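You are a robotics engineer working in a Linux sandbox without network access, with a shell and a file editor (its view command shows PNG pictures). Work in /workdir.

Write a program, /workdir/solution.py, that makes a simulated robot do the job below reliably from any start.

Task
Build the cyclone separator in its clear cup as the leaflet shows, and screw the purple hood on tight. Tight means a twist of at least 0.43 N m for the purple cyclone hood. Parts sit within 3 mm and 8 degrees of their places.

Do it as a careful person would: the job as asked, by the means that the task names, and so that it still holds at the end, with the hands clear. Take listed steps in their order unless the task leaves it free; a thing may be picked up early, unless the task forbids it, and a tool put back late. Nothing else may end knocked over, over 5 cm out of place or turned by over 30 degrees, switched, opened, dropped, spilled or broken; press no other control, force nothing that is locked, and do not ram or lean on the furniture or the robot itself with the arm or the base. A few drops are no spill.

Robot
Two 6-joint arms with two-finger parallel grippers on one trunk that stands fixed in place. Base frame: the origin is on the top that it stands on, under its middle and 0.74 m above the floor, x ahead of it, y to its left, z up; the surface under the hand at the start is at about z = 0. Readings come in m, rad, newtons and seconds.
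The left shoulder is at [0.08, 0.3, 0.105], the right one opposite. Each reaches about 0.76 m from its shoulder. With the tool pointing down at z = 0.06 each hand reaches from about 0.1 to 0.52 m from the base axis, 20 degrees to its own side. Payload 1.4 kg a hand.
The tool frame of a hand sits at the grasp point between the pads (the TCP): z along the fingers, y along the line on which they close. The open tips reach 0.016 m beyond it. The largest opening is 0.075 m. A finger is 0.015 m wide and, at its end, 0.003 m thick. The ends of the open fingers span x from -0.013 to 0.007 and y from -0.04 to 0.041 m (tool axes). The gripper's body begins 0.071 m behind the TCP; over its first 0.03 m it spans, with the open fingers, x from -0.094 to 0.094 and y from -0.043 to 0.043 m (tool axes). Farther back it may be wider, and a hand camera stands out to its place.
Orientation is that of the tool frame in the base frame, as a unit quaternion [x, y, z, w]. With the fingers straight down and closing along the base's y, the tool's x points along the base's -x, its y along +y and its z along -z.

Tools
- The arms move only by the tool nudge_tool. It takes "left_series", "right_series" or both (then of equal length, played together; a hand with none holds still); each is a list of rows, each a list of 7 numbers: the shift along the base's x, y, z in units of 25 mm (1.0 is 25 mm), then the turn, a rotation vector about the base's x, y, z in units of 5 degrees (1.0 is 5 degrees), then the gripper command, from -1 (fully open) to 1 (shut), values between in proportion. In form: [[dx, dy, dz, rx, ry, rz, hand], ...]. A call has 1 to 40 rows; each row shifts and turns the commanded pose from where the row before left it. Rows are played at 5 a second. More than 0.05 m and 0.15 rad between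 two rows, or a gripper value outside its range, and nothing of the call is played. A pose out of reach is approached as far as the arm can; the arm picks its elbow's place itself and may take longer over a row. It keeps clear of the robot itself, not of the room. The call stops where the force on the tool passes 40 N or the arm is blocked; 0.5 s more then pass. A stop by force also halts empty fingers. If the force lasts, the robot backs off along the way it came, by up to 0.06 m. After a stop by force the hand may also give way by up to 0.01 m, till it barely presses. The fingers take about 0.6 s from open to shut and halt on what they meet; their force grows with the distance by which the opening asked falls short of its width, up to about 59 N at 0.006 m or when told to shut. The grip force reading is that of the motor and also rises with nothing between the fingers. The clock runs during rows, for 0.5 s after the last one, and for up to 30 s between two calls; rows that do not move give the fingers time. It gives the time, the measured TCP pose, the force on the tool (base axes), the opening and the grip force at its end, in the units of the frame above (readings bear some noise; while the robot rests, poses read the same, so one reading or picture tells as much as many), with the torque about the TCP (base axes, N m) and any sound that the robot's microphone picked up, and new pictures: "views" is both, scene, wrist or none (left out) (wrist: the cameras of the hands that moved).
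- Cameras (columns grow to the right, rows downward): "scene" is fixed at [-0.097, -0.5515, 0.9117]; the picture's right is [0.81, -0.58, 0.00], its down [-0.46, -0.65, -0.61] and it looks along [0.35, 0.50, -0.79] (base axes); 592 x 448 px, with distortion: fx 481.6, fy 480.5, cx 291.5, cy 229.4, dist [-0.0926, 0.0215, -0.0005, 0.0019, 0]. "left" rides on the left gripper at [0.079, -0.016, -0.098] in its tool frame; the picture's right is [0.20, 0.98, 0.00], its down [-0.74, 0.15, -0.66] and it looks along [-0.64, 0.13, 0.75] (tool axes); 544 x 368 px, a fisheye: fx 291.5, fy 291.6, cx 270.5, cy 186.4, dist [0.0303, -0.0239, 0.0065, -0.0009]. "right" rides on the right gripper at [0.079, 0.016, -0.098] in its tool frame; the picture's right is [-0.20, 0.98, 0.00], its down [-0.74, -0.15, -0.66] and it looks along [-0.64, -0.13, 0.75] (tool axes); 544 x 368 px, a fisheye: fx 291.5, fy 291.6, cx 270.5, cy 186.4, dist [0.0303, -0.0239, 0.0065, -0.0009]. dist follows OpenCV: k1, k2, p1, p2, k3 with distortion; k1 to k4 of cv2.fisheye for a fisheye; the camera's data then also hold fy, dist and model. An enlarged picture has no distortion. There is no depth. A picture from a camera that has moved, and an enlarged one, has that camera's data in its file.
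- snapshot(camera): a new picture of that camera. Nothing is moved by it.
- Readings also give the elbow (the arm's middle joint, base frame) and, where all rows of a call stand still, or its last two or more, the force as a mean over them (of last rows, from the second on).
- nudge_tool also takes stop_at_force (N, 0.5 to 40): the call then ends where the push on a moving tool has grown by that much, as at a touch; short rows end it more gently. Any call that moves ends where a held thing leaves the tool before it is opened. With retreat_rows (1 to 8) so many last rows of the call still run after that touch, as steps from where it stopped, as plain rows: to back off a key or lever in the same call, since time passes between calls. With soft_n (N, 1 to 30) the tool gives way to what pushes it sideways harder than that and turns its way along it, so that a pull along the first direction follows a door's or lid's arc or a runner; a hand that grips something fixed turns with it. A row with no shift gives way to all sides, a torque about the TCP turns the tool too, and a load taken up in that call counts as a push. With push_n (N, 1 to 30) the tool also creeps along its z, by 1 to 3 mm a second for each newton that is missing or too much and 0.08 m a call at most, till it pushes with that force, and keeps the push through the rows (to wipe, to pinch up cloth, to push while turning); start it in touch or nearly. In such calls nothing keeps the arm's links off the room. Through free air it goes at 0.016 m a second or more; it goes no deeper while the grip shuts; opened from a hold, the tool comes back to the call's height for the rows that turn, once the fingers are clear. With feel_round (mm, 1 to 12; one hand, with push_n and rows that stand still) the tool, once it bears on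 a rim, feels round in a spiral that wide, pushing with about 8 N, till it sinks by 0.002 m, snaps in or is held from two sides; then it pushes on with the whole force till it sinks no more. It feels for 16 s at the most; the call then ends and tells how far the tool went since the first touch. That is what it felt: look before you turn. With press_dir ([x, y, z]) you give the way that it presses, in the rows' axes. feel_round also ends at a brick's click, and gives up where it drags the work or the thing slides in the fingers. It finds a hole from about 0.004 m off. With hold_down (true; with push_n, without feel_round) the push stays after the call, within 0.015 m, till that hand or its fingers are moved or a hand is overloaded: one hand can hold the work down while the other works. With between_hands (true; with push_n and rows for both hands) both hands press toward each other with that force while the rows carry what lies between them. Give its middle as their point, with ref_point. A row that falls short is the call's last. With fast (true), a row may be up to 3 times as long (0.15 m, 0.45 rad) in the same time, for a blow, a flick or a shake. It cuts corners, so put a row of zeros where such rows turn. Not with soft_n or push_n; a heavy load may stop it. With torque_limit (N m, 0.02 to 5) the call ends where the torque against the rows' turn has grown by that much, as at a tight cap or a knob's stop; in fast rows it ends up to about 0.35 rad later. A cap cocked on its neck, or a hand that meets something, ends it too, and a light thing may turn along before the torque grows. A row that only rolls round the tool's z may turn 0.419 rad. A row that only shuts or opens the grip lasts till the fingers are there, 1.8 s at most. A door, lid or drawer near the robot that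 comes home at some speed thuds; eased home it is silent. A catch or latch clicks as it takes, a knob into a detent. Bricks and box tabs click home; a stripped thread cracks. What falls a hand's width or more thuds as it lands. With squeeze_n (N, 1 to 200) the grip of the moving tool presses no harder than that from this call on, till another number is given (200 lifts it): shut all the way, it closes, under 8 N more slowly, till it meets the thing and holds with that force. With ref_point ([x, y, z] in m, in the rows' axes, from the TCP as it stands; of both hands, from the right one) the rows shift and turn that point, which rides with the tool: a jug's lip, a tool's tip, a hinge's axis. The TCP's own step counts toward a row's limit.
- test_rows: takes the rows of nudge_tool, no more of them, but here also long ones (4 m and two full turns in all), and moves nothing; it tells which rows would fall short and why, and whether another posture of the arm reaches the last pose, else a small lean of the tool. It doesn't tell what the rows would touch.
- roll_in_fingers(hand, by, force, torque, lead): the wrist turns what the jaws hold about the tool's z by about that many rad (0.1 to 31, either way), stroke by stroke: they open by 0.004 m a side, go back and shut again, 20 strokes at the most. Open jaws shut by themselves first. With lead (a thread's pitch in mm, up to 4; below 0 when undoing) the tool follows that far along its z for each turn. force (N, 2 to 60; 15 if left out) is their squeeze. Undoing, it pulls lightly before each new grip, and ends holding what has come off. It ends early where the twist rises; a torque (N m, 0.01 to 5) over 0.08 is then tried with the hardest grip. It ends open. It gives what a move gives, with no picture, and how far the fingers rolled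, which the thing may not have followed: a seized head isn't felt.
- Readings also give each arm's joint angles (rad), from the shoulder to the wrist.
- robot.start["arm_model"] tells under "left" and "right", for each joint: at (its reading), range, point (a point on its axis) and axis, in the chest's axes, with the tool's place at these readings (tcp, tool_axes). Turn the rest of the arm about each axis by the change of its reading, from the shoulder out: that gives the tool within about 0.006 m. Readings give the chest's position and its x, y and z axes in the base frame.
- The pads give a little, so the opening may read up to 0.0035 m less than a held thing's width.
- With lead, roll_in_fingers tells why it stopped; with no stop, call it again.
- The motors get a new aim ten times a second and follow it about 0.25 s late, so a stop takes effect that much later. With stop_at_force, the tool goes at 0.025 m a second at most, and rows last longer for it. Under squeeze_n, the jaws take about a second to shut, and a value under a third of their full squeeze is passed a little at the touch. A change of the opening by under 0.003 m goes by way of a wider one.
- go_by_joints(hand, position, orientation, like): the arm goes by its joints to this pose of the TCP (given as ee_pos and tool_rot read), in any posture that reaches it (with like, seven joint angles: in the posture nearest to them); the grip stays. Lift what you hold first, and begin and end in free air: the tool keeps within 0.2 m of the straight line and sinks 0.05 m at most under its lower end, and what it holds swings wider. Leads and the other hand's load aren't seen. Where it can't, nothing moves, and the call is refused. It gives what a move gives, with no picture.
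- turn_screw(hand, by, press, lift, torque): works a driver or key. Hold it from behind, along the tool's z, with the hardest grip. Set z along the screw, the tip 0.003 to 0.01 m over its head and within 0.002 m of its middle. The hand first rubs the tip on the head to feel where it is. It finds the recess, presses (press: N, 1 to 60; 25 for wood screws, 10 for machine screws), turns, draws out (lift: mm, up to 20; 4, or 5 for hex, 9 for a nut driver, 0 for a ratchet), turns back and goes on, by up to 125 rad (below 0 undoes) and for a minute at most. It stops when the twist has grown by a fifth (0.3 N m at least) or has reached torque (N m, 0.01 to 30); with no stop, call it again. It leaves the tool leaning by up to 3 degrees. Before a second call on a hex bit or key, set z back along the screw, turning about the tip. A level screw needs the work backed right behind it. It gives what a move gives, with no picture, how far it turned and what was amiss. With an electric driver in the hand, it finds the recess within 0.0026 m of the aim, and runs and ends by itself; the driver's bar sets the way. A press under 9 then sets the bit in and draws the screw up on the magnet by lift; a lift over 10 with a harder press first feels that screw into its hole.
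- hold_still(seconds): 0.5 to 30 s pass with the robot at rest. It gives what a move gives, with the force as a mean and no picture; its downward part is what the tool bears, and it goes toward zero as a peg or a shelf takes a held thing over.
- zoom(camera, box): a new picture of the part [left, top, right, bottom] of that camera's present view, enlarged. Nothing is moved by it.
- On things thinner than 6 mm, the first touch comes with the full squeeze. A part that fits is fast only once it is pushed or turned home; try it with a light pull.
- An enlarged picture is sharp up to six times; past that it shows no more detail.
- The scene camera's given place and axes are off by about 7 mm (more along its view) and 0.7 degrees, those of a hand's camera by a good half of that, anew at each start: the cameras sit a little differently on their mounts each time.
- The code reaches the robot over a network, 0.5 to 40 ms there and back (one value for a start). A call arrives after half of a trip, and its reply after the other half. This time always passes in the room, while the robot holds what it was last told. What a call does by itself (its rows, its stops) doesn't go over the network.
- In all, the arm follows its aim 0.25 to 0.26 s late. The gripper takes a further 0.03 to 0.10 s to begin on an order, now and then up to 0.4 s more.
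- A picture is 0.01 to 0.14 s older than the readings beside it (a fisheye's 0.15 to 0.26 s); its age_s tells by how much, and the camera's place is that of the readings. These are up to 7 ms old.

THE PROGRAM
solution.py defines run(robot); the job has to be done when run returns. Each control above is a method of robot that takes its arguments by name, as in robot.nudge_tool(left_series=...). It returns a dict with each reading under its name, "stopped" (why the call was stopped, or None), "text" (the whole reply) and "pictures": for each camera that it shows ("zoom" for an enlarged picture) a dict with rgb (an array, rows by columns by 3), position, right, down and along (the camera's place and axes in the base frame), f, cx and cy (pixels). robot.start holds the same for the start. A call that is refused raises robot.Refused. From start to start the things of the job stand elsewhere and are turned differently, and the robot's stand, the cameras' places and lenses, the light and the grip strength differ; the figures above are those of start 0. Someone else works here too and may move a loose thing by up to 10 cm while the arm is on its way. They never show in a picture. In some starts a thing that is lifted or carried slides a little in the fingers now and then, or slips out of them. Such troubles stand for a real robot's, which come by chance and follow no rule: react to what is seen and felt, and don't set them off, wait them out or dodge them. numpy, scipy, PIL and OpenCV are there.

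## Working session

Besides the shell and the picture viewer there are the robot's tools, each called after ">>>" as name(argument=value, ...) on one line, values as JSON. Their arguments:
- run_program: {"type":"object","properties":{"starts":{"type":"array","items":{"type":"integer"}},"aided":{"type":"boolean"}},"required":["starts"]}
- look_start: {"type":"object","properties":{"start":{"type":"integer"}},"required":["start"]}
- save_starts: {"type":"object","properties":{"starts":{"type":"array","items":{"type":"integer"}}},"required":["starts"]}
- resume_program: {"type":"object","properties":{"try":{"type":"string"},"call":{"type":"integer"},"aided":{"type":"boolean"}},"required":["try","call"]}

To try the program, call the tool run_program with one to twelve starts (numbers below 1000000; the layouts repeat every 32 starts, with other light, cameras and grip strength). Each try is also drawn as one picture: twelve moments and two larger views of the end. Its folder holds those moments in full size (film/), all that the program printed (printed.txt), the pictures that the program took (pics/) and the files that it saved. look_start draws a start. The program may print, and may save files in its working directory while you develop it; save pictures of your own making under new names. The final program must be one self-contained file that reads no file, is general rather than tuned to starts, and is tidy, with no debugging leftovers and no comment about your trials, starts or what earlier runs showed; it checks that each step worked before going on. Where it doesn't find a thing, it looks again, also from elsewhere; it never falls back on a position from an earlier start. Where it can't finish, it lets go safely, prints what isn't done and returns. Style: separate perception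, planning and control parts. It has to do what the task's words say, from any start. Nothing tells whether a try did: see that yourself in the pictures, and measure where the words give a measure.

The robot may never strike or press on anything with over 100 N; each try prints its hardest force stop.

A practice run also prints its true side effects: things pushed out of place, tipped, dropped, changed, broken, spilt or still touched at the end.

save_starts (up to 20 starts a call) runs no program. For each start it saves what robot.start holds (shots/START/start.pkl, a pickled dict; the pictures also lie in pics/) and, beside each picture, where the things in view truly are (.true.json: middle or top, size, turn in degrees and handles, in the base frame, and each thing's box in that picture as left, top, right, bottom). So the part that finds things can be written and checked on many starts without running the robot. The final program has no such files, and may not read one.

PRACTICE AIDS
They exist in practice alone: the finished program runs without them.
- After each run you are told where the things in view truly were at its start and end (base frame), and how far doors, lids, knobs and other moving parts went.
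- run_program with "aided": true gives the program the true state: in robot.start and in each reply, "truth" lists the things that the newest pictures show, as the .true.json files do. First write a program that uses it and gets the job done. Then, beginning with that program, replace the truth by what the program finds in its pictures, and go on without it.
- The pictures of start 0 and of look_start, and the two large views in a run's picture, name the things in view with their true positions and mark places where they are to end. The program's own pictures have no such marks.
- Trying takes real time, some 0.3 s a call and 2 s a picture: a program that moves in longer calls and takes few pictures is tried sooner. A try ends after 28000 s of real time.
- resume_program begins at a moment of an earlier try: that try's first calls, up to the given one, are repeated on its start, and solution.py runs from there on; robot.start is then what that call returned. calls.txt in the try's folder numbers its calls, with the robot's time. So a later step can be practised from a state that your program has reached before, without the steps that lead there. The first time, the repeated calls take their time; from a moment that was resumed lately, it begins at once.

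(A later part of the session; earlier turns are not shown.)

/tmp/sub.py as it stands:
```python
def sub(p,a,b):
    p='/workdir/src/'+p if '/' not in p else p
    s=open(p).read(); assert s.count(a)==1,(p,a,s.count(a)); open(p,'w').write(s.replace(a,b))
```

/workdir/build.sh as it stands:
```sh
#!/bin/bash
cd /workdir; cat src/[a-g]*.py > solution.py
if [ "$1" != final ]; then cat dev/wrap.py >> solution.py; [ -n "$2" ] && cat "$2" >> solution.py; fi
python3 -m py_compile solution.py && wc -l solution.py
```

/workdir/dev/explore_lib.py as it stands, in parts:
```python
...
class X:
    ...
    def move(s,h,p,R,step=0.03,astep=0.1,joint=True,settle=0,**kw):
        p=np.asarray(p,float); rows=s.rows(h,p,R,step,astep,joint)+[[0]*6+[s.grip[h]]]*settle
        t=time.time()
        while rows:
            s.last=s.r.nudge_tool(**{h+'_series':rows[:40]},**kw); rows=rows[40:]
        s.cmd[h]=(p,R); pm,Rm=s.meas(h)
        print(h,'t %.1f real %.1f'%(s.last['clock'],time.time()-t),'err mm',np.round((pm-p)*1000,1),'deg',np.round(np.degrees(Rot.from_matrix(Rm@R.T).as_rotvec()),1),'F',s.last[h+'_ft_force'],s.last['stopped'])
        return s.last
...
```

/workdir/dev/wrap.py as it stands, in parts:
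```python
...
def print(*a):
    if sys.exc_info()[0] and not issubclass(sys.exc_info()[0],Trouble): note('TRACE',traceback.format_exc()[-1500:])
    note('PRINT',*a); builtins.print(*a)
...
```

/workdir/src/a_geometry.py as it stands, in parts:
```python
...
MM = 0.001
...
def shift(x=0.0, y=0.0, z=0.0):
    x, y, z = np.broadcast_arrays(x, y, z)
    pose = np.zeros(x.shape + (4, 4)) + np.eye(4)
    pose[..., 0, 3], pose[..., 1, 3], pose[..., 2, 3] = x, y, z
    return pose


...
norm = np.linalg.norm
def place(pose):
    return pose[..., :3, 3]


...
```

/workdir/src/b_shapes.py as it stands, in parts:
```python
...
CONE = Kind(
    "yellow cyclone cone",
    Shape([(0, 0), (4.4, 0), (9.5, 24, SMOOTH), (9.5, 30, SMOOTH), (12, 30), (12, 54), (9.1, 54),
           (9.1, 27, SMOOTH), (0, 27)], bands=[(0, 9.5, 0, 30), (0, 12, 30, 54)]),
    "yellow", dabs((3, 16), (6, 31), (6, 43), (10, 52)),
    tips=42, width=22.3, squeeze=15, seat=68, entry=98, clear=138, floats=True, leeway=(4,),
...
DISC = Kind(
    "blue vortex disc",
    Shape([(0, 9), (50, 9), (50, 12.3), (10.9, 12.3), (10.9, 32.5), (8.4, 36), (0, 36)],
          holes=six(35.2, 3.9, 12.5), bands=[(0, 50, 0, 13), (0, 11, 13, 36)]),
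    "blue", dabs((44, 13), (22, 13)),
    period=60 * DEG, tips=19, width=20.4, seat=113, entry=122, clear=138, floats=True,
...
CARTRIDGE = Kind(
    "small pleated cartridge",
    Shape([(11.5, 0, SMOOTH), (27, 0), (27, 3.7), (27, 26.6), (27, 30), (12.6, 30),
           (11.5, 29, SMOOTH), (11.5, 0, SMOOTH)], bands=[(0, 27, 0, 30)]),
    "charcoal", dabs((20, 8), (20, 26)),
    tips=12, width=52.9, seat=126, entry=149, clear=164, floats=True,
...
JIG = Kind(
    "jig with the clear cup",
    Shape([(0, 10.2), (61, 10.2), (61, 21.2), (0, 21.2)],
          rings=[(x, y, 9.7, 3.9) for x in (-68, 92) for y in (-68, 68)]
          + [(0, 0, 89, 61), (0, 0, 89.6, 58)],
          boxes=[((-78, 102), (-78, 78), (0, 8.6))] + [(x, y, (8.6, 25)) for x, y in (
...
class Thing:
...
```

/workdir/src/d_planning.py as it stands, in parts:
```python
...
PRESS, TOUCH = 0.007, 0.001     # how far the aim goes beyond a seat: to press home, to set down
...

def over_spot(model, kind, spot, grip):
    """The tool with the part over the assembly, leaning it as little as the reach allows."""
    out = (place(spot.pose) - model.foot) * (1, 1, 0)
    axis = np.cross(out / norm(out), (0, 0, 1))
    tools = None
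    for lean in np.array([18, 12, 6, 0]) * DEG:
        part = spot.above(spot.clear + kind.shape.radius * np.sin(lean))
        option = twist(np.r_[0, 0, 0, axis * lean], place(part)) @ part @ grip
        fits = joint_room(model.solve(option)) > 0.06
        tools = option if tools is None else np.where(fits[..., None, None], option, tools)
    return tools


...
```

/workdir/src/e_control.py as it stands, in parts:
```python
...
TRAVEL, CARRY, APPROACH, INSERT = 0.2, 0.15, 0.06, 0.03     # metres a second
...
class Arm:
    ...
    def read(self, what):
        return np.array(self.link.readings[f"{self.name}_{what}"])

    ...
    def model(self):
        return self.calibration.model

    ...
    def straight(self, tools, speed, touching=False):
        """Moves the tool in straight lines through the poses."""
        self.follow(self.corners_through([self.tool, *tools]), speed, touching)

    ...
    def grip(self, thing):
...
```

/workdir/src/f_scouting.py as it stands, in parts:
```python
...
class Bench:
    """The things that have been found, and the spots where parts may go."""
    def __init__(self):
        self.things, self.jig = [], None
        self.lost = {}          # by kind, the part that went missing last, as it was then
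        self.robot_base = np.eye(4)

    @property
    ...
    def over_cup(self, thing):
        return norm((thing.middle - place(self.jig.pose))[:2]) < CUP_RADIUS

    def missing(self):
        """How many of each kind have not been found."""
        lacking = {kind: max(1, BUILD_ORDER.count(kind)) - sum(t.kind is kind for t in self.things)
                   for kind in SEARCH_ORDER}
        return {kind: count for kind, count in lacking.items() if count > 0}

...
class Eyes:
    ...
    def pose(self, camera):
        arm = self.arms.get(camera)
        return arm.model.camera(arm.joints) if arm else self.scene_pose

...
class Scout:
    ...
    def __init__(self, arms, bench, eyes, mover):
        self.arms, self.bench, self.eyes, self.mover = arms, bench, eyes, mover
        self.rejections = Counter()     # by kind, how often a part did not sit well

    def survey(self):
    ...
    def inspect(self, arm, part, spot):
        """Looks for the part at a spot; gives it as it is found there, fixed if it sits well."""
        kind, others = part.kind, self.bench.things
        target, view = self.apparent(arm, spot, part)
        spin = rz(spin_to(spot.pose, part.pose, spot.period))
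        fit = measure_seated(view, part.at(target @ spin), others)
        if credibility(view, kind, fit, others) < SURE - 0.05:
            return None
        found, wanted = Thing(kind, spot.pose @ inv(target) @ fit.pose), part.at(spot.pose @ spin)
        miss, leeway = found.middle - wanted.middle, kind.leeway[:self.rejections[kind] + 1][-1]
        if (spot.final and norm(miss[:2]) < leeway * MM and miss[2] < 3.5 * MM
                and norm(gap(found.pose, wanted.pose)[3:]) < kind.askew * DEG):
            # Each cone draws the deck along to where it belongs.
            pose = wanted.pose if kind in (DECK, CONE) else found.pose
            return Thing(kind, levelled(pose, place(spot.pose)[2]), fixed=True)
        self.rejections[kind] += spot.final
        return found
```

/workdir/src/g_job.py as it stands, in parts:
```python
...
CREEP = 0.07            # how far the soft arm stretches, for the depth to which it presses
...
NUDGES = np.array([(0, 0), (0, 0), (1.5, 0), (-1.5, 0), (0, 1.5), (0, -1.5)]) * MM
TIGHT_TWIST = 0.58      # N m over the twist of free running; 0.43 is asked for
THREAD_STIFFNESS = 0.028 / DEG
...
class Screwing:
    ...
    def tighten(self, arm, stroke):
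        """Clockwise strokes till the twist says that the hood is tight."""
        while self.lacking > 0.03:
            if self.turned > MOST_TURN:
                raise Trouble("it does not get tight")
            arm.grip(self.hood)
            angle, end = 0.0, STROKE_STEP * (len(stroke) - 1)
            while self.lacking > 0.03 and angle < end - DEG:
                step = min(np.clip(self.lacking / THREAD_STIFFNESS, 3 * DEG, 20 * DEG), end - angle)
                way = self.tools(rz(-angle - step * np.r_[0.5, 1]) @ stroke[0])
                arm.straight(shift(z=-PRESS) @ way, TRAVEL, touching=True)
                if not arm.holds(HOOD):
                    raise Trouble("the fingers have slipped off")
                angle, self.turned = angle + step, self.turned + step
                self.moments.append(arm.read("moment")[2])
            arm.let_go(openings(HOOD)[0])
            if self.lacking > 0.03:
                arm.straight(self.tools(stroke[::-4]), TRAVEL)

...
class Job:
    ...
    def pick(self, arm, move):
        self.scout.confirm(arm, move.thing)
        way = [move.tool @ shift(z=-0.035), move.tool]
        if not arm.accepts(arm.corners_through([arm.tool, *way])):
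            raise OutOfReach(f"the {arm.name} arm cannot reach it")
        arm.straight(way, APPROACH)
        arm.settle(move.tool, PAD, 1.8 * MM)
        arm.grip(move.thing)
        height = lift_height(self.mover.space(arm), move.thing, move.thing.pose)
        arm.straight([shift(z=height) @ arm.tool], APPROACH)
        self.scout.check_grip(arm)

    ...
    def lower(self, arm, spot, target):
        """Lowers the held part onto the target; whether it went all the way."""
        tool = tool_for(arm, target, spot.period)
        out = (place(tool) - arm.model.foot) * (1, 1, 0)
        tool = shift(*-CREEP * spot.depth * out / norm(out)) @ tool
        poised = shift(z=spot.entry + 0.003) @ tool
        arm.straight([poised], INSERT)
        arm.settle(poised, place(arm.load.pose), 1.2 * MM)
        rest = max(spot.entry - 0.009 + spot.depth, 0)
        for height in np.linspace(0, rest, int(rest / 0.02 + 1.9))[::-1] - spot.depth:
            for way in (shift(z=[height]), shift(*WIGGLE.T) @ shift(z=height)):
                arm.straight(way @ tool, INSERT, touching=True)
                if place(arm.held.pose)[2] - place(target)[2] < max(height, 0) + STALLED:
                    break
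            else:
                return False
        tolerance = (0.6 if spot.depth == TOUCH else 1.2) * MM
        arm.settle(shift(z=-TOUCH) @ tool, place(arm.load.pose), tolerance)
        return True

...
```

>>> resume_program(try="047_start2070", call=590, aided=true)

```text
start 2070: the program ran to its end; ended at 717 s after 96 calls; force stops 0; side effects: none; picture: runs/051_start2070/film.png
truly, at the start (base frame, m): grey dust tube middle [0.331, 0.188, 0.034], turned 82.0 degrees; orange dust skirt middle [0.253, 0.336, 0.014], turned -120.0 degrees; mesh shroud middle [0.459, 0.118, 0.025], turned -85.0 degrees; white cone deck middle [0.559, 0.268, 0.01], turned -177.0 degrees; yellow cyclone cone middle [0.299, -0.414, 0.027], turned 73.0 degrees; yellow cyclone cone middle [0.093, -0.08, 0.027], turned -133.0 degrees; yellow cyclone cone middle [0.475, -0.017, 0.027], turned -176.0 degrees; yellow cyclone cone middle [0.204, 0.096, 0.027], turned -10.0 degrees; yellow cyclone cone middle [0.453, -0.149, 0.027], turned -128.0 degrees; yellow cyclone cone middle [0.136, 0.02, 0.027], turned -1.0 degrees; blue vortex disc middle [0.412, -0.245, 0.018], turned 99.0 degrees; small pleated cartridge middle [0.185, -0.259, 0.015], turned 82.0 degrees; purple cyclone hood middle [0.603, -0.386, 0.053], turned -43.0 degrees; cone stand middle [0.282, -0.23, 0.02], turned -90.0 degrees; clear turbo brush cover middle [0.426, 0.52, 0.029], turned -90.0 degrees; red comb middle [0.302, 0.52, 0.024], turned -90.0 degrees
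truly, at the end (base frame, m): orange dust skirt middle [0.291, -0.034, 0.059], turned 143.0 degrees; small pleated cartridge middle [0.291, -0.035, 0.141], turned 152.0 degrees; purple cyclone hood middle [0.292, -0.035, 0.132], turned -60.0 degrees; clear cyclone cup middle [0.307, -0.035, 0.049], turned -91.0 degrees; cone stand middle [0.282, -0.23, 0.02], turned -90.0 degrees; cyclone leaflet middle [0.636, -0.035, 0.133], turned -90.0 degrees
begin     cu(0,0)y-90 tu(-1,1) sk(-1,1) sh(1,0) de(0,0)y151 co(-0.2,0.0) di(-1,0) ca(-1,0)y152
turned 452 last 0.67 base 0.09 F [-0.6 -0.6 1.5] [2.0 0.8 1.5] out [0.6 -0.8 0.0]
end       cu(-1,0)y-91 ho(0,0)z132 tu(-1,1) sk(-1,1) sh(0,0) de(0,0)y150 co(-0.3,0.0) di(-1,0) ca(-1,0)y152
```

```bash
cd /workdir; ls runs | tail -5; diff -rq src old/src_047; for r in 049_start2072 050_start2061 051_start2070; do echo $r; grep REPORT runs/$r/notes.txt | cut -c8-140; done
```

```text
047_start345
048_start2072
049_start2072
050_start2061
051_start2070
049_start2072
REPORT begin  cu(0,0)y-90 sk(0,1) sh(0,0) de(-1,0)y31 di(0,0) ca(-1,0)y93
REPORT lower  cu(0,0)y-90 ho(1,1)z139 sk(1,1) sh(1,0) de(0,1)y31 di(1,0) ca(0,0)y93
REPORT let_go  cu(0,0)y-90 ho(0,0)z138 sk(0,1) sh(0,0) de(0,1)y31 di(0,0) ca(0,0)y93
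REPORT let_go  cu(0,0)y-90 ho(0,0)z137 sk(0,1) sh(0,0) de(0,1)y31 di(0,0) ca(0,0)y93
REPORT let_go  cu(0,0)y-91 ho(0,0)z136 sk(0,1) sh(1,0) de(0,0)y30 di(1,0) ca(1,0)y93
REPORT let_go  cu(0,0)y-91 ho(0,0)z135 sk(0,1) sh(1,0) de(0,0)y30 di(1,0) ca(1,0)y93
REPORT let_go  cu(0,0)y-91 ho(0,0)z134 sk(0,1) sh(1,0) de(0,0)y30 di(1,0) ca(1,0)y93
REPORT let_go  cu(0,0)y-91 ho(0,0)z133 sk(1,1) sh(1,0) de(0,0)y30 di(1,0) ca(1,0)y93
REPORT let_go  cu(0,0)y-91 ho(0,0)z132 sk(1,1) sh(1,0) de(1,0)y30 di(1,1) ca(1,1)y93
REPORT end  cu(0,0)y-91 ho(0,0)z132 sk(1,1) sh(1,0) de(1,0)y30 di(1,1) ca(1,1)y93
050_start2061
REPORT begin  cu(0,0)y-90 tu(0,0) sk(1,0) sh(0,1) de(0,1)y-91 co(-0.5,1.0) di(0,1) ca(0,1)y29
REPORT lower  cu(0,0)y-90 ho(0,0)z138 tu(0,0) sk(1,1) sh(0,1) de(0,2)y-91 co(-0.5,1.3) di(0,1) ca(0,1)y28
REPORT let_go  cu(0,0)y-90 ho(0,0)z138 tu(0,0) sk(1,1) sh(0,1) de(0,2)y-91 co(-0.5,1.7) di(0,1) ca(0,1)y28
REPORT let_go  cu(0,0)y-91 ho(0,0)z137 tu(0,0) sk(1,1) sh(1,1) de(0,2)y-92 co(0.3,1.7) di(0,1) ca(1,1)y28
REPORT let_go  cu(0,0)y-91 ho(0,0)z136 tu(0,0) sk(1,1) sh(1,1) de(1,2)y-92 co(0.3,1.0) di(0,1) ca(1,1)y28
REPORT let_go  cu(0,0)y-91 ho(0,0)z135 tu(0,0) sk(1,0) sh(1,1) de(1,1)y-91 co(0.3,1.0) di(0,1) ca(1,1)y28
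REPORT let_go  cu(0,0)y-91 ho(0,1)z134 tu(0,0) sk(1,1) sh(1,1) de(1,2)y-92 co(0.5,1.0) di(0,1) ca(1,1)y28
REPORT let_go  cu(0,0)y-91 ho(0,0)z133 tu(1,0) sk(1,0) sh(1,1) de(1,1)y-91 co(0.5,1.0) di(1,1) ca(1,0)y28
REPORT let_go  cu(0,0)y-90 ho(0,0)z132 tu(1,0) sk(1,0) sh(0,0) de(1,1)y-91 co(0.5,1.0) di(0,0) ca(0,0)y27
REPORT end  cu(0,0)y-90 ho(0,0)z132 tu(1,0) sk(1,0) sh(0,0) de(1,1)y-91 co(0.5,1.0) di(0,0) ca(0,0)y27
051_start2070
REPORT begin  cu(0,0)y-90 tu(-1,1) sk(-1,1) sh(1,0) de(0,0)y151 co(-0.2,0.0) di(-1,0) ca(-1,0)y152
REPORT lower  cu(0,0)y-90t1 ho(1,1)t1z139 tu(0,1)t1 sk(-1,1)t1 sh(1,1)t1 de(0,0)y151t1 co(0.0,1.0)t1 di(0,1)t1 ca(0,1)y153t1
REPORT let_go  cu(0,0)y-90 ho(0,0)z138 tu(0,1) sk(-1,1) sh(0,0) de(0,0)y151 co(-0.3,0.3) di(-1,1) ca(-1,0)y153
REPORT let_go  cu(0,0)y-91 ho(0,0)z137 tu(0,1) sk(-1,1) sh(0,0) de(0,0)y150 co(-0.2,0.7) di(-1,0) ca(-1,0)y152
REPORT let_go  cu(0,0)y-91 ho(0,0)z136 tu(0,1) sk(-1,1) sh(0,0) de(0,0)y150 co(-0.2,0.3) di(-1,0) ca(-1,0)y152
REPORT let_go  cu(0,0)y-90 ho(0,0)z134 tu(0,1) sk(-1,1) sh(0,0) de(0,0)y150 co(-0.3,-0.2) di(-1,0) ca(-1,0)y152
REPORT let_go  cu(-1,0)y-90 ho(0,0)z133 tu(-1,0) sk(-1,0) sh(0,0) de(-1,0)y150 co(-1.0,-0.3) di(-1,-1) ca(-2,-1)y152
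REPORT let_go  cu(-1,0)y-91 ho(0,0)z132 tu(-1,1) sk(-1,1) sh(0,0) de(0,0)y150 co(-0.3,0.0) di(-1,0) ca(-1,0)y152
REPORT end  cu(-1,0)y-91 ho(0,0)z132 tu(-1,1) sk(-1,1) sh(0,0) de(0,0)y150 co(-0.3,0.0) di(-1,0) ca(-1,0)y152
```

```bash
cd /workdir && python3 - <<'E'
exec(open('dev/sub.py').read())
sub('d_planning.py','''def over_spot(model, kind, spot, grip):
    """The tool with the part over the assembly, leaning it as little as the reach allows."""
    out = (place(spot.pose) - model.foot) * (1, 1, 0)
    axis = np.cross(out / norm(out), (0, 0, 1))
''','''def outward(model, pose):
    """The level direction from the arm's foot to the pose."""
    out = (place(pose) - model.foot) * (1, 1, 0)
    return out / norm(out)


def over_spot(model, kind, spot, grip):
    """The tool with the part over the assembly, leaning it as little as the reach allows."""
    axis = np.cross(outward(model, spot.pose), (0, 0, 1))
''')
sub('g_job.py','''        out = (place(tool) - arm.model.foot) * (1, 1, 0)
        tool = shift(*-CREEP * spot.depth * out / norm(out)) @ tool
''','''        tool = shift(*-CREEP * spot.depth * outward(arm.model, tool)) @ tool
''')
sub('g_job.py','''TIGHT_TWIST = 0.58 ''','''DRAW_IN = 0.0025        # keeps the arm that presses on the hood from rocking the cup outward
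TIGHT_TWIST = 0.58 ''')
sub('g_job.py','''        """Clockwise strokes till the twist says that the hood is tight."""
''','''        """Clockwise strokes till the twist says that the hood is tight."""
        pressing = shift(z=-PRESS) @ shift(*-DRAW_IN * outward(arm.model, self.hood.pose))
''')
sub('g_job.py','arm.straight(shift(z=-PRESS) @ way, TRAVEL, touching=True)','arm.straight(pressing @ way, TRAVEL, touching=True)')
sub('f_scouting.py','''        self.rejections = Counter()     # by kind, how often a part did not sit well
''','')
sub('f_scouting.py','''        self.rejections[kind] += spot.final
''','')
sub('f_scouting.py','''kind.leeway[:self.rejections[kind] + 1][-1]''','''self.bench.leeway(kind)''')
sub('f_scouting.py','''        self.robot_base = np.eye(4)
''','''        self.redone = Counter()     # by kind, how often a part was taken out again
        self.robot_base = np.eye(4)
''')
sub('f_scouting.py','''        self.lost = {}          # by kind''','''        self.lost = {}              # by kind''')
sub('f_scouting.py','''    def missing(self):
''','''    def leeway(self, kind):
        """How far off its seat a part may appear; a little more each time that it is redone."""
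        return kind.leeway[:self.redone[kind] + 1][-1] * MM

    def missing(self):
''')
sub('f_scouting.py','norm(miss[:2]) < leeway * MM and','norm(miss[:2]) < leeway and')
sub('g_job.py','''        arm.grip(move.thing)
''','''        arm.grip(move.thing)
        self.bench.redone[move.thing.kind] += self.bench.over_cup(move.thing)
''')
E
diff old/src_046/f_scouting.py src/f_scouting.py; diff old/src_046/g_job.py src/g_job.py; python3 dev/lint.py; awk 'length>100' src/*.py; ./build.sh final; python3 - <<'E'
exec(open('/workdir/dev/lib.py').read())
b=Bench(); b.jig=Thing(JIG,shift(0.29,0),True); t=Thing(CARTRIDGE,shift(0.29,0,0.126))
for i in range(6): print(b.leeway(CARTRIDGE),b.leeway(DISC),b.leeway(CONE)); b.redone[CARTRIDGE]+=b.over_cup(t); b.redone[DISC]+=b.over_cup(t)
E
```

```text
21c21,22
<         self.lost = {}          # by kind, the part that went missing last, as it was then
---
>         self.lost = {}              # by kind, the part that went missing last, as it was then
>         self.redone = Counter()     # by kind, how often a part was taken out again
68a70,73
>     def leeway(self, kind):
>         """How far off its seat a part may appear; a little more each time that it is redone."""
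>         return kind.leeway[:self.redone[kind] + 1][-1] * MM
> 
426,428c431,433
<         miss, (aside, askew) = found.middle - wanted.middle, kind.leeway
<         if (spot.final and norm(miss[:2]) < aside * MM and miss[2] < 3.5 * MM
<                 and norm(gap(found.pose, wanted.pose)[3:]) < askew * DEG):
---
>         miss, leeway = found.middle - wanted.middle, self.bench.leeway(kind)
>         if (spot.final and norm(miss[:2]) < leeway and miss[2] < 3.5 * MM
>                 and norm(gap(found.pose, wanted.pose)[3:]) < kind.askew * DEG):
12a13
> DRAW_IN = 0.0025        # keeps the arm that presses on the hood from rocking the cup outward
36a38
>         pressing = shift(z=-PRESS) @ shift(*-DRAW_IN * outward(arm.model, self.hood.pose))
45c47
<                 arm.straight(shift(z=-PRESS) @ way, TRAVEL, touching=True)
---
>                 arm.straight(pressing @ way, TRAVEL, touching=True)
132a135
>         self.bench.redone[move.thing.kind] += self.bench.over_cup(move.thing)
175,176c178
<         out = (place(tool) - arm.model.foot) * (1, 1, 0)
<         tool = shift(*-CREEP * spot.depth * out / norm(out)) @ tool
---
>         tool = shift(*-CREEP * spot.depth * outward(arm.model, tool)) @ tool
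unused: []
undefined: []
dups []
2575 solution.py
0.0013000000000000002 0.0015 0.004
0.0015 0.00175 0.004
0.0017 0.002 0.004
0.0019 0.002 0.004
0.0019 0.002 0.004
0.0019 0.002 0.004
```

```bash
cd /workdir && cp solution.py old/final_052.py && cp -r src old/src_052
```

```text
(no output)
```

>>> run_program(starts=[352,353,354,355,356,357,358,359,360,361,362,363])

```text
start 352: the program ran to its end; ended at 639 s after 565 calls; force stops 0; side effects: none; picture: runs/052_start352/film.png
truly, at the start (base frame, m): grey dust tube middle [0.443, 0.103, 0.034], turned 120.0 degrees; orange dust skirt middle [0.258, 0.349, 0.014], turned 76.0 degrees; mesh shroud middle [0.442, 0.268, 0.025], turned 62.0 degrees; white cone deck middle [0.455, 0.441, 0.01], turned 142.0 degrees; yellow cyclone cone middle [0.076, -0.092, 0.027], turned 170.0 degrees; yellow cyclone cone middle [0.217, 0.243, 0.027], turned 12.0 degrees; yellow cyclone cone middle [0.13, 0.036, 0.027], turned -100.0 degrees; yellow cyclone cone middle [0.346, -0.145, 0.027], turned 173.0 degrees; yellow cyclone cone middle [0.172, -0.335, 0.027], turned -73.0 degrees; yellow cyclone cone middle [0.445, 0.02, 0.027], turned 63.0 degrees; blue vortex disc middle [0.427, -0.1, 0.018], turned -90.0 degrees; small pleated cartridge middle [0.301, -0.335, 0.015], turned 140.0 degrees; purple cyclone hood middle [0.489, -0.269, 0.053], turned -121.0 degrees; cone stand middle [0.282, -0.13, 0.02], turned -90.0 degrees; clear cyclone cup middle [0.308, 0.065, 0.049], turned -90.0 degrees; cyclone leaflet middle [0.636, 0.065, 0.133], turned -90.0 degrees
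truly, at the end (base frame, m): grey dust tube middle [0.293, 0.065, 0.048], turned 104.0 degrees; orange dust skirt middle [0.292, 0.066, 0.059], turned 24.0 degrees; mesh shroud middle [0.293, 0.065, 0.084], turned 12.0 degrees; yellow cyclone cone middle [0.324, 0.047, 0.095], turned -38.0 degrees; yellow cyclone cone middle [0.324, 0.082, 0.095], turned -129.0 degrees; yellow cyclone cone middle [0.293, 0.03, 0.095], turned -100.0 degrees; yellow cyclone cone middle [0.264, 0.083, 0.095], turned 109.0 degrees; blue vortex disc middle [0.293, 0.065, 0.131], turned -91.0 degrees; small pleated cartridge middle [0.293, 0.065, 0.141], turned -74.0 degrees; purple cyclone hood middle [0.292, 0.065, 0.132], turned -160.0 degrees; red comb middle [0.302, 0.62, 0.024], turned -90.0 degrees; comb board middle [0.272, 0.62, 0.011], turned -90.0 degrees; clear turbo brush cover middle [0.426, 0.62, 0.029], turned -90.0 degrees
The orange dust skirt: it is no longer where it was seen.

start 353: the program ran to its end; ended at 605 s after 521 calls; force stops 0; side effects: none; picture: runs/052_start353/film.png
truly, at the start (base frame, m): grey dust tube middle [0.121, 0.157, 0.034], turned 168.0 degrees; orange dust skirt middle [0.305, 0.355, 0.014], turned -91.0 degrees; mesh shroud middle [0.427, 0.204, 0.025], turned 89.0 degrees; white cone deck middle [0.513, 0.387, 0.01], turned -168.0 degrees; yellow cyclone cone middle [0.175, -0.056, 0.027], turned 97.0 degrees; yellow cyclone cone middle [0.143, -0.105, 0.027], turned -144.0 degrees; yellow cyclone cone middle [0.385, -0.05, 0.027], turned -128.0 degrees; yellow cyclone cone middle [0.455, 0.013, 0.027], turned 110.0 degrees; yellow cyclone cone middle [0.224, -0.223, 0.027], turned -16.0 degrees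; yellow cyclone cone middle [0.207, -0.099, 0.027], turned -172.0 degrees; blue vortex disc middle [0.41, -0.153, 0.018], turned 11.0 degrees; small pleated cartridge middle [0.354, -0.299, 0.015], turned -63.0 degrees; purple cyclone hood middle [0.578, -0.291, 0.053], turned -22.0 degrees; cone stand middle [0.282, -0.13, 0.02], turned -90.0 degrees; clear cyclone cup middle [0.308, 0.065, 0.049], turned -90.0 degrees; cyclone leaflet middle [0.636, 0.065, 0.133], turned -90.0 degrees
truly, at the end (base frame, m): orange dust skirt middle [0.292, 0.066, 0.059], turned -167.0 degrees; yellow cyclone cone middle [0.323, 0.082, 0.095], turned 58.0 degrees; blue vortex disc middle [0.292, 0.065, 0.131], turned 30.0 degrees; small pleated cartridge middle [0.292, 0.065, 0.141], turned 0.0 degrees; purple cyclone hood middle [0.292, 0.065, 0.132], turned -21.0 degrees; bearing block middle [0.247, 0.588, 0.022], turned -90.0 degrees; red comb middle [0.302, 0.62, 0.024], turned -90.0 degrees; comb board middle [0.272, 0.62, 0.011], turned -90.0 degrees; bearing block middle [0.247, 0.652, 0.022], turned -90.0 degrees; clear turbo brush cover middle [0.426, 0.62, 0.029], turned -90.0 degrees
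The white cone deck: it is no longer where it was seen.

start 354: the program ran to its end; ended at 636 s after 520 calls; force stops 0; side effects: none; picture: runs/052_start354/film.png
truly, at the start (base frame, m): grey dust tube middle [0.133, 0.027, 0.034], turned 92.0 degrees; orange dust skirt middle [0.24, 0.099, 0.014], turned -98.0 degrees; mesh shroud middle [0.427, 0.089, 0.025], turned -82.0 degrees; white cone deck middle [0.522, 0.261, 0.01], turned -39.0 degrees; yellow cyclone cone middle [0.285, -0.187, 0.027], turned 34.0 degrees; yellow cyclone cone middle [0.459, -0.015, 0.027], turned -103.0 degrees; yellow cyclone cone middle [0.475, -0.088, 0.027], turned 109.0 degrees; yellow cyclone cone middle [0.165, -0.13, 0.027], turned 50.0 degrees; yellow cyclone cone middle [0.203, -0.2, 0.027], turned -154.0 degrees; yellow cyclone cone middle [0.134, -0.247, 0.027], turned -110.0 degrees; blue vortex disc middle [0.419, -0.262, 0.018], turned -92.0 degrees; small pleated cartridge middle [0.251, -0.46, 0.015], turned 22.0 degrees; purple cyclone hood middle [0.438, -0.408, 0.053], turned 90.0 degrees; cone stand middle [0.282, -0.28, 0.02], turned -90.0 degrees; clear turbo brush cover middle [0.426, 0.47, 0.029], turned -90.0 degrees; red comb middle [0.302, 0.47, 0.024], turned -90.0 degrees
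truly, at the end (base frame, m): orange dust skirt middle [0.292, -0.085, 0.059], turned -156.0 degrees; yellow cyclone cone middle [0.263, -0.067, 0.095], turned -124.0 degrees; blue vortex disc middle [0.293, -0.084, 0.131], turned -31.0 degrees; small pleated cartridge middle [0.294, -0.084, 0.141], turned 112.0 degrees; purple cyclone hood middle [0.292, -0.085, 0.132], turned 72.0 degrees; cone stand middle [0.282, -0.28, 0.02], turned -90.0 degrees
The yellow cyclone cone: the right arm was stopped: stopped in row 5 (right hand): the held thing left the tool; the commanded pose is now the measured one.

start 355: the program ran to its end; ended at 590 s after 550 calls; force stops 0; side effects: none; picture: runs/052_start355/film.png
truly, at the start (base frame, m): grey dust tube middle [0.327, 0.025, 0.034], turned 104.0 degrees; orange dust skirt middle [0.182, 0.111, 0.014], turned -179.0 degrees; mesh shroud middle [0.458, 0.053, 0.025], turned -87.0 degrees; white cone deck middle [0.449, 0.196, 0.01], turned -93.0 degrees; yellow cyclone cone middle [0.468, -0.098, 0.027], turned 21.0 degrees; yellow cyclone cone middle [0.159, -0.08, 0.027], turned 69.0 degrees; yellow cyclone cone middle [0.333, -0.483, 0.027], turned -73.0 degrees; yellow cyclone cone middle [0.441, -0.18, 0.027], turned 83.0 degrees; yellow cyclone cone middle [0.254, 0.026, 0.027], turned 12.0 degrees; yellow cyclone cone middle [0.39, -0.437, 0.027], turned 19.0 degrees; blue vortex disc middle [0.41, -0.277, 0.018], turned -3.0 degrees; small pleated cartridge middle [0.14, -0.484, 0.015], turned 50.0 degrees; purple cyclone hood middle [0.545, -0.478, 0.053], turned 52.0 degrees; clear turbo brush cover middle [0.426, 0.42, 0.029], turned -90.0 degrees; cone stand middle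 [0.282, -0.33, 0.02], turned -90.0 degrees; red comb middle [0.302, 0.42, 0.024], turned -90.0 degrees
truly, at the end (base frame, m): grey dust tube middle [0.293, -0.135, 0.048], turned 80.0 degrees; orange dust skirt middle [0.293, -0.134, 0.059], turned 109.0 degrees; mesh shroud middle [0.293, -0.135, 0.084], turned -109.0 degrees; yellow cyclone cone middle [0.263, -0.152, 0.095], turned -38.0 degrees; yellow cyclone cone middle [0.294, -0.099, 0.095], turned 50.0 degrees; yellow cyclone cone middle [0.323, -0.152, 0.095], turned -19.0 degrees; yellow cyclone cone middle [0.324, -0.118, 0.095], turned 64.0 degrees; small pleated cartridge middle [0.293, -0.135, 0.141], turned 176.0 degrees; purple cyclone hood middle [0.292, -0.135, 0.132], turned 20.0 degrees; red comb middle [0.302, 0.42, 0.024], turned -90.0 degrees; comb board middle [0.272, 0.42, 0.011], turned -90.0 degrees; cone stand middle [0.282, -0.33, 0.02], turned -90.0 degrees; clear turbo brush cover middle [0.426, 0.42, 0.029], turned -90.0 degrees; turbo brush shell middle [0.308, 0.645, 0.026], turned -90.0 degrees; clear cyclone cup middle [0.308, -0.135, 0.049], turned -91.0 degrees

start 356: the program ran to its end; ended at 579 s after 585 calls; force stops 0; side effects: none; picture: runs/052_start356/film.png
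truly, at the start (base frame, m): grey dust tube middle [0.144, 0.154, 0.034], turned 90.0 degrees; orange dust skirt middle [0.248, 0.291, 0.014], turned 44.0 degrees; mesh shroud middle [0.429, 0.132, 0.025], turned -88.0 degrees; white cone deck middle [0.427, 0.344, 0.01], turned -16.0 degrees; yellow cyclone cone middle [0.199, 0.07, 0.027], turned 120.0 degrees; yellow cyclone cone middle [0.167, -0.1, 0.01], turned 14.0 degrees; yellow cyclone cone middle [0.326, 0.098, 0.027], turned 30.0 degrees; yellow cyclone cone middle [0.442, -0.126, 0.027], turned -158.0 degrees; yellow cyclone cone middle [0.189, -0.324, 0.027], turned -157.0 degrees; yellow cyclone cone middle [0.19, -0.06, 0.027], turned -38.0 degrees; blue vortex disc middle [0.422, -0.21, 0.018], turned -93.0 degrees; small pleated cartridge middle [0.374, -0.348, 0.015], turned 90.0 degrees; purple cyclone hood middle [0.537, -0.373, 0.053], turned -136.0 degrees; cone stand middle [0.216, -0.201, 0.02], turned -74.0 degrees; clear turbo brush cover middle [0.426, 0.52, 0.029], turned -90.0 degrees; red comb middle [0.302, 0.52, 0.024], turned -90.0 degrees
truly, at the end (base frame, m): grey dust tube middle [0.291, -0.034, 0.048], turned 58.0 degrees; orange dust skirt middle [0.29, -0.035, 0.059], turned -8.0 degrees; mesh shroud middle [0.292, -0.034, 0.084], turned -122.0 degrees; white cone deck middle [0.292, -0.034, 0.102], turned -92.0 degrees; yellow cyclone cone middle [0.262, -0.016, 0.095], turned 145.0 degrees; yellow cyclone cone middle [0.293, 0.0, 0.095], turned -21.0 degrees; yellow cyclone cone middle [0.322, -0.053, 0.095], turned 7.0 degrees; yellow cyclone cone middle [0.323, -0.018, 0.095], turned -80.0 degrees; yellow cyclone cone middle [0.262, -0.051, 0.095], turned -56.0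 degrees; small pleated cartridge middle [0.293, -0.035, 0.141], turned 141.0 degrees; purple cyclone hood middle [0.292, -0.035, 0.132], turned -170.0 degrees; bearing block middle [0.247, 0.488, 0.022], turned -90.0 degrees; red comb middle [0.302, 0.52, 0.024], turned -90.0 degrees; bearing block middle [0.247, 0.552, 0.022], turned -90.0 degrees; comb board middle [0.272, 0.52, 0.011], turned -90.0 degrees; clear turbo brush cover middle [0.426, 0.52, 0.029], turned -90.0 degrees
The grey dust tube: it is no longer where it was seen.

start 357: the program ran to its end; ended at 627 s after 580 calls; force stops 0; side effects: none; picture: runs/052_start357/film.png
truly, at the start (base frame, m): grey dust tube middle [0.158, 0.11, 0.034], turned -7.0 degrees; orange dust skirt middle [0.302, 0.127, 0.014], turned 72.0 degrees; mesh shroud middle [0.456, 0.15, 0.025], turned 175.0 degrees; white cone deck middle [0.459, 0.338, 0.01], turned -84.0 degrees; yellow cyclone cone middle [0.496, -0.063, 0.027], turned -76.0 degrees; yellow cyclone cone middle [0.457, 0.016, 0.027], turned 127.0 degrees; yellow cyclone cone middle [0.209, -0.373, 0.027], turned -106.0 degrees; yellow cyclone cone middle [0.172, -0.13, 0.027], turned -39.0 degrees; yellow cyclone cone middle [0.278, -0.398, 0.027], turned -56.0 degrees; yellow cyclone cone middle [0.421, -0.06, 0.027], turned 158.0 degrees; blue vortex disc middle [0.423, -0.184, 0.018], turned 141.0 degrees; small pleated cartridge middle [0.066, -0.118, 0.015], turned 73.0 degrees; purple cyclone hood middle [0.537, -0.363, 0.053], turned -148.0 degrees; cone stand middle [0.282, -0.23, 0.02], turned -90.0 degrees; clear turbo brush cover middle [0.426, 0.52, 0.029], turned -90.0 degrees; red comb middle [0.302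, 0.52, 0.024], turned -90.0 degrees
truly, at the end (base frame, m): grey dust tube middle [0.292, -0.034, 0.048], turned -32.0 degrees; orange dust skirt middle [0.293, -0.034, 0.059], turned 52.0 degrees; mesh shroud middle [0.293, -0.035, 0.084], turned 144.0 degrees; small pleated cartridge middle [0.294, -0.035, 0.141], turned 120.0 degrees; purple cyclone hood middle [0.292, -0.035, 0.132], turned -166.0 degrees; cone stand middle [0.282, -0.23, 0.02], turned -90.0 degrees

start 358: the program ran to its end; ended at 612 s after 585 calls; force stops 0; side effects: none; picture: runs/052_start358/film.png
truly, at the start (base frame, m): grey dust tube middle [0.319, 0.196, 0.034], turned -113.0 degrees; orange dust skirt middle [0.199, 0.017, 0.014], turned -25.0 degrees; mesh shroud middle [0.395, 0.054, 0.025], turned -88.0 degrees; white cone deck middle [0.452, 0.208, 0.01], turned 152.0 degrees; yellow cyclone cone middle [0.115, -0.121, 0.027], turned 98.0 degrees; yellow cyclone cone middle [0.074, -0.495, 0.027], turned 41.0 degrees; yellow cyclone cone middle [0.324, -0.453, 0.027], turned 28.0 degrees; yellow cyclone cone middle [0.188, -0.08, 0.027], turned 79.0 degrees; yellow cyclone cone middle [0.144, -0.181, 0.027], turned 119.0 degrees; yellow cyclone cone middle [0.425, -0.231, 0.027], turned -53.0 degrees; blue vortex disc middle [0.436, -0.335, 0.018], turned -2.0 degrees; small pleated cartridge middle [0.182, -0.395, 0.015], turned -104.0 degrees; purple cyclone hood middle [0.504, -0.48, 0.053], turned 102.0 degrees; clear turbo brush cover middle [0.426, 0.42, 0.029], turned -90.0 degrees; cone stand middle [0.282, -0.33, 0.02], turned -90.0 degrees; red comb middle [0.302, 0.42, 0.024], turned -90.0 degrees
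truly, at the end (base frame, m): grey dust tube middle [0.292, -0.134, 0.048], turned -159.0 degrees; orange dust skirt middle [0.292, -0.134, 0.059], turned -23.0 degrees; mesh shroud middle [0.292, -0.134, 0.084], turned -88.0 degrees; white cone deck middle [0.292, -0.135, 0.102], turned 91.0 degrees; yellow cyclone cone middle [0.292, -0.099, 0.095], turned 152.0 degrees; yellow cyclone cone middle [0.322, -0.117, 0.095], turned -166.0 degrees; yellow cyclone cone middle [0.323, -0.151, 0.095], turned 36.0 degrees; yellow cyclone cone middle [0.262, -0.152, 0.095], turned 72.0 degrees; yellow cyclone cone middle [0.262, -0.117, 0.095], turned 104.0 degrees; blue vortex disc middle [0.292, -0.135, 0.131], turned 30.0 degrees; small pleated cartridge middle [0.292, -0.134, 0.141], turned -80.0 degrees; purple cyclone hood middle [0.292, -0.135, 0.132], turned 74.0 degrees; bearing block middle [0.247, 0.452, 0.022], turned -90.0 degrees; red comb middle [0.302, 0.42, 0.024], turned -90.0 degrees; bearing block middle [0.247, 0.388, 0.022], turned -90.0 degrees; comb board middle [0.272, 0.42, 0.011], turned -90.0 degrees

start 359: the program ran to its end; ended at 600 s after 575 calls; force stops 0; side effects: none; picture: runs/052_start359/film.png
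truly, at the start (base frame, m): grey dust tube middle [0.173, 0.222, 0.034], turned 9.0 degrees; orange dust skirt middle [0.247, 0.406, 0.014], turned -167.0 degrees; mesh shroud middle [0.429, 0.256, 0.025], turned -87.0 degrees; white cone deck middle [0.544, 0.421, 0.01], turned 179.0 degrees; yellow cyclone cone middle [0.495, -0.002, 0.027], turned -2.0 degrees; yellow cyclone cone middle [0.36, -0.13, 0.027], turned 48.0 degrees; yellow cyclone cone middle [0.388, -0.282, 0.027], turned 136.0 degrees; yellow cyclone cone middle [0.166, -0.177, 0.027], turned 0.0 degrees; yellow cyclone cone middle [0.434, 0.0, 0.027], turned -94.0 degrees; yellow cyclone cone middle [0.428, 0.06, 0.027], turned 28.0 degrees; blue vortex disc middle [0.455, -0.102, 0.018], turned -18.0 degrees; small pleated cartridge middle [0.297, -0.279, 0.015], turned 149.0 degrees; purple cyclone hood middle [0.49, -0.257, 0.053], turned -95.0 degrees; cone stand middle [0.282, -0.13, 0.02], turned -90.0 degrees; clear cyclone cup middle [0.308, 0.065, 0.049], turned -90.0 degrees; cyclone leaflet middle [0.636, 0.065, 0.133], turned -90.0 degrees
truly, at the end (base frame, m): orange dust skirt middle [0.292, 0.065, 0.059], turned 98.0 degrees; mesh shroud middle [0.292, 0.065, 0.084], turned -134.0 degrees; yellow cyclone cone middle [0.292, 0.1, 0.095], turned 53.0 degrees; blue vortex disc middle [0.292, 0.065, 0.131], turned 29.0 degrees; small pleated cartridge middle [0.292, 0.065, 0.141], turned -155.0 degrees; purple cyclone hood middle [0.292, 0.065, 0.132], turned -118.0 degrees; cone stand middle [0.282, -0.13, 0.02], turned -90.0 degrees

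start 360: the program ran to its end; ended at 612 s after 583 calls; force stops 0; side effects: none; picture: runs/052_start360/film.png
truly, at the start (base frame, m): grey dust tube middle [0.395, 0.335, 0.034], turned -76.0 degrees; orange dust skirt middle [0.248, 0.264, 0.014], turned 54.0 degrees; mesh shroud middle [0.411, 0.188, 0.025], turned -91.0 degrees; white cone deck middle [0.522, 0.369, 0.01], turned 45.0 degrees; yellow cyclone cone middle [0.217, -0.319, 0.027], turned -135.0 degrees; yellow cyclone cone middle [0.446, -0.037, 0.027], turned 118.0 degrees; yellow cyclone cone middle [0.266, -0.325, 0.027], turned -177.0 degrees; yellow cyclone cone middle [0.247, 0.139, 0.027], turned 141.0 degrees; yellow cyclone cone middle [0.163, -0.185, 0.027], turned -84.0 degrees; yellow cyclone cone middle [0.119, -0.08, 0.027], turned 29.0 degrees; blue vortex disc middle [0.452, -0.147, 0.018], turned -103.0 degrees; small pleated cartridge middle [0.127, -0.003, 0.015], turned -98.0 degrees; purple cyclone hood middle [0.458, -0.324, 0.053], turned 116.0 degrees; cone stand middle [0.282, -0.18, 0.02], turned -90.0 degrees; clear turbo brush cover middle [0.426, 0.57, 0.029], turned -90.0 degrees; bearing block middle [0.247, 0.538, 0.022], turned -90.0 degrees
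truly, at the end (base frame, m): grey dust tube middle [0.292, 0.015, 0.048], turned -132.0 degrees; orange dust skirt middle [0.292, 0.014, 0.059], turned -10.0 degrees; mesh shroud middle [0.292, 0.015, 0.084], turned -133.0 degrees; white cone deck middle [0.292, 0.015, 0.102], turned -29.0 degrees; yellow cyclone cone middle [0.262, -0.003, 0.095], turned -168.0 degrees; yellow cyclone cone middle [0.292, -0.02, 0.095], turned -77.0 degrees; yellow cyclone cone middle [0.262, 0.032, 0.095], turned 150.0 degrees; yellow cyclone cone middle [0.322, -0.003, 0.095], turned -58.0 degrees; yellow cyclone cone middle [0.292, 0.05, 0.095], turned -4.0 degrees; blue vortex disc middle [0.293, 0.015, 0.131], turned -90.0 degrees; small pleated cartridge middle [0.292, 0.014, 0.141], turned -120.0 degrees; purple cyclone hood middle [0.292, 0.015, 0.132], turned 63.0 degrees; cone stand middle [0.282, -0.18, 0.02], turned -90.0 degrees

start 361: the program ran to its end; ended at 632 s after 594 calls; force stops 0; side effects: none; picture: runs/052_start361/film.png
truly, at the start (base frame, m): grey dust tube middle [0.385, -0.108, 0.034], turned 92.0 degrees; orange dust skirt middle [0.192, 0.265, 0.014], turned -68.0 degrees; mesh shroud middle [0.368, 0.081, 0.025], turned -141.0 degrees; white cone deck middle [0.37, 0.27, 0.01], turned -105.0 degrees; yellow cyclone cone middle [0.086, -0.421, 0.027], turned -63.0 degrees; yellow cyclone cone middle [0.093, -0.088, 0.027], turned 128.0 degrees; yellow cyclone cone middle [0.26, -0.437, 0.027], turned -42.0 degrees; yellow cyclone cone middle [0.168, -0.451, 0.027], turned -90.0 degrees; yellow cyclone cone middle [0.117, -0.027, 0.027], turned 86.0 degrees; yellow cyclone cone middle [0.426, -0.305, 0.027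], turned 148.0 degrees; blue vortex disc middle [0.394, -0.219, 0.018], turned -6.0 degrees; small pleated cartridge middle [0.019, -0.157, 0.015], turned 22.0 degrees; purple cyclone hood middle [0.44, -0.426, 0.053], turned -28.0 degrees; cone stand middle [0.232, -0.28, 0.02], turned -90.0 degrees; clear turbo brush cover middle [0.376, 0.47, 0.029], turned -90.0 degrees; red comb middle [0.252, 0.47, 0.024], turned -90.0 degrees
truly, at the end (base frame, m): grey dust tube middle [0.242, -0.085, 0.048], turned 113.0 degrees; orange dust skirt middle [0.241, -0.085, 0.059], turned -165.0 degrees; mesh shroud middle [0.242, -0.085, 0.084], turned -176.0 degrees; white cone deck middle [0.243, -0.086, 0.102], turned -151.0 degrees; yellow cyclone cone middle [0.243, -0.12, 0.095], turned 161.0 degrees; yellow cyclone cone middle [0.243, -0.051, 0.095], turned -162.0 degrees; yellow cyclone cone middle [0.213, -0.103, 0.095], turned 25.0 degrees; yellow cyclone cone middle [0.213, -0.068, 0.095], turned 119.0 degrees; yellow cyclone cone middle [0.273, -0.103, 0.095], turned 120.0 degrees; blue vortex disc middle [0.243, -0.086, 0.131], turned 29.0 degrees; small pleated cartridge middle [0.243, -0.086, 0.141], turned 15.0 degrees; purple cyclone hood middle [0.242, -0.085, 0.132], turned -48.0 degrees; red comb middle [0.252, 0.47, 0.024], turned -90.0 degrees; bearing block middle [0.197, 0.438, 0.022], turned -90.0 degrees; bearing block middle [0.197, 0.502, 0.022], turned -90.0 degrees; comb board middle [0.222, 0.47, 0.011], turned -90.0 degrees

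start 362: the program ran to its end; ended at 553 s after 536 calls; force stops 0; side effects: none; picture: runs/052_start362/film.png
truly, at the start (base frame, m): grey dust tube middle [0.448, -0.114, 0.034], turned -117.0 degrees; orange dust skirt middle [0.316, 0.012, 0.014], turned -62.0 degrees; mesh shroud middle [0.213, -0.181, 0.025], turned -20.0 degrees; white cone deck middle [0.484, 0.035, 0.01], turned -44.0 degrees; yellow cyclone cone middle [0.332, -0.637, 0.027], turned -80.0 degrees; yellow cyclone cone middle [0.163, -0.579, 0.027], turned -139.0 degrees; yellow cyclone cone middle [0.231, -0.686, 0.027], turned 17.0 degrees; yellow cyclone cone middle [0.484, -0.4, 0.027], turned 71.0 degrees; yellow cyclone cone middle [0.159, -0.656, 0.027], turned 101.0 degrees; yellow cyclone cone middle [0.19, -0.447, 0.027], turned 97.0 degrees; blue vortex disc middle [0.452, -0.491, 0.018], turned -87.0 degrees; small pleated cartridge middle [0.093, -0.603, 0.015], turned 93.0 degrees; purple cyclone hood middle [0.492, -0.708, 0.053], turned -20.0 degrees; clear turbo brush cover middle [0.426, 0.22, 0.029], turned -90.0 degrees; clear cyclone cup middle [0.308, -0.335, 0.049], turned -90.0 degrees; red comb middle [0.302, 0.22, 0.024], turned -90.0 degrees
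truly, at the end (base frame, m): orange dust skirt middle [0.293, -0.334, 0.059], turned -143.0 degrees; mesh shroud middle [0.293, -0.335, 0.084], turned -52.0 degrees; yellow cyclone cone middle [0.294, -0.3, 0.095], turned 41.0 degrees; yellow cyclone cone middle [0.324, -0.351, 0.095], turned -92.0 degrees; yellow cyclone cone middle [0.264, -0.317, 0.095], turned 112.0 degrees; yellow cyclone cone middle [0.264, -0.352, 0.095], turned 133.0 degrees; yellow cyclone cone middle [0.294, -0.369, 0.095], turned 114.0 degrees; yellow cyclone cone middle [0.324, -0.316, 0.095], turned -160.0 degrees; blue vortex disc middle [0.295, -0.334, 0.131], turned -89.0 degrees; small pleated cartridge middle [0.295, -0.334, 0.141], turned 158.0 degrees; purple cyclone hood middle [0.292, -0.335, 0.132], turned -67.0 degrees; turbo brush shell middle [0.308, 0.445, 0.026], turned -90.0 degrees; small brush roll middle [0.262, 0.67, 0.034], turned -90.0 degrees; green turbine middle [0.343, 0.671, 0.034], turned -90.0 degrees; bearing block middle [0.247, 0.252, 0.022], turned -90.0 degrees; hose neck middle [0.44, 0.635, 0.034], turned -90.0 degrees

start 363: the program ran to its end; ended at 606 s after 592 calls; force stops 0; side effects: none; picture: runs/052_start363/film.png
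truly, at the start (base frame, m): grey dust tube middle [0.138, 0.133, 0.034], turned 11.0 degrees; orange dust skirt middle [0.244, 0.271, 0.014], turned -66.0 degrees; mesh shroud middle [0.389, 0.173, 0.025], turned -93.0 degrees; white cone deck middle [0.458, 0.308, 0.01], turned -86.0 degrees; yellow cyclone cone middle [0.127, -0.028, 0.027], turned 144.0 degrees; yellow cyclone cone middle [0.215, 0.122, 0.027], turned 79.0 degrees; yellow cyclone cone middle [0.381, -0.389, 0.027], turned 129.0 degrees; yellow cyclone cone middle [0.447, -0.174, 0.027], turned -16.0 degrees; yellow cyclone cone middle [0.371, -0.164, 0.027], turned 137.0 degrees; yellow cyclone cone middle [0.428, -0.119, 0.027], turned 74.0 degrees; blue vortex disc middle [0.461, -0.024, 0.018], turned 161.0 degrees; small pleated cartridge middle [0.175, -0.18, 0.015], turned -63.0 degrees; purple cyclone hood middle [0.545, -0.369, 0.053], turned -118.0 degrees; cone stand middle [0.282, -0.23, 0.02], turned -90.0 degrees; clear turbo brush cover middle [0.426, 0.52, 0.029], turned -90.0 degrees; red comb middle [0.302, 0.52, 0.024], turned -90.0 degrees
truly, at the end (base frame, m): grey dust tube middle [0.292, -0.034, 0.048], turned -15.0 degrees; orange dust skirt middle [0.292, -0.034, 0.059], turned -142.0 degrees; mesh shroud middle [0.292, -0.034, 0.084], turned -130.0 degrees; white cone deck middle [0.292, -0.035, 0.102], turned -151.0 degrees; yellow cyclone cone middle [0.263, -0.017, 0.095], turned -160.0 degrees; yellow cyclone cone middle [0.322, -0.052, 0.095], turned 76.0 degrees; yellow cyclone cone middle [0.292, -0.069, 0.095], turned -124.0 degrees; yellow cyclone cone middle [0.262, -0.052, 0.095], turned 8.0 degrees; yellow cyclone cone middle [0.293, 0.0, 0.095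], turned -149.0 degrees; yellow cyclone cone middle [0.323, -0.017, 0.095], turned 47.0 degrees; blue vortex disc middle [0.293, -0.034, 0.131], turned 149.0 degrees; small pleated cartridge middle [0.293, -0.034, 0.141], turned -28.0 degrees; purple cyclone hood middle [0.292, -0.035, 0.132], turned -117.0 degrees; cone stand middle [0.282, -0.23, 0.02], turned -90.0 degrees
The small pleated cartridge: it is not seen to sit right.
```

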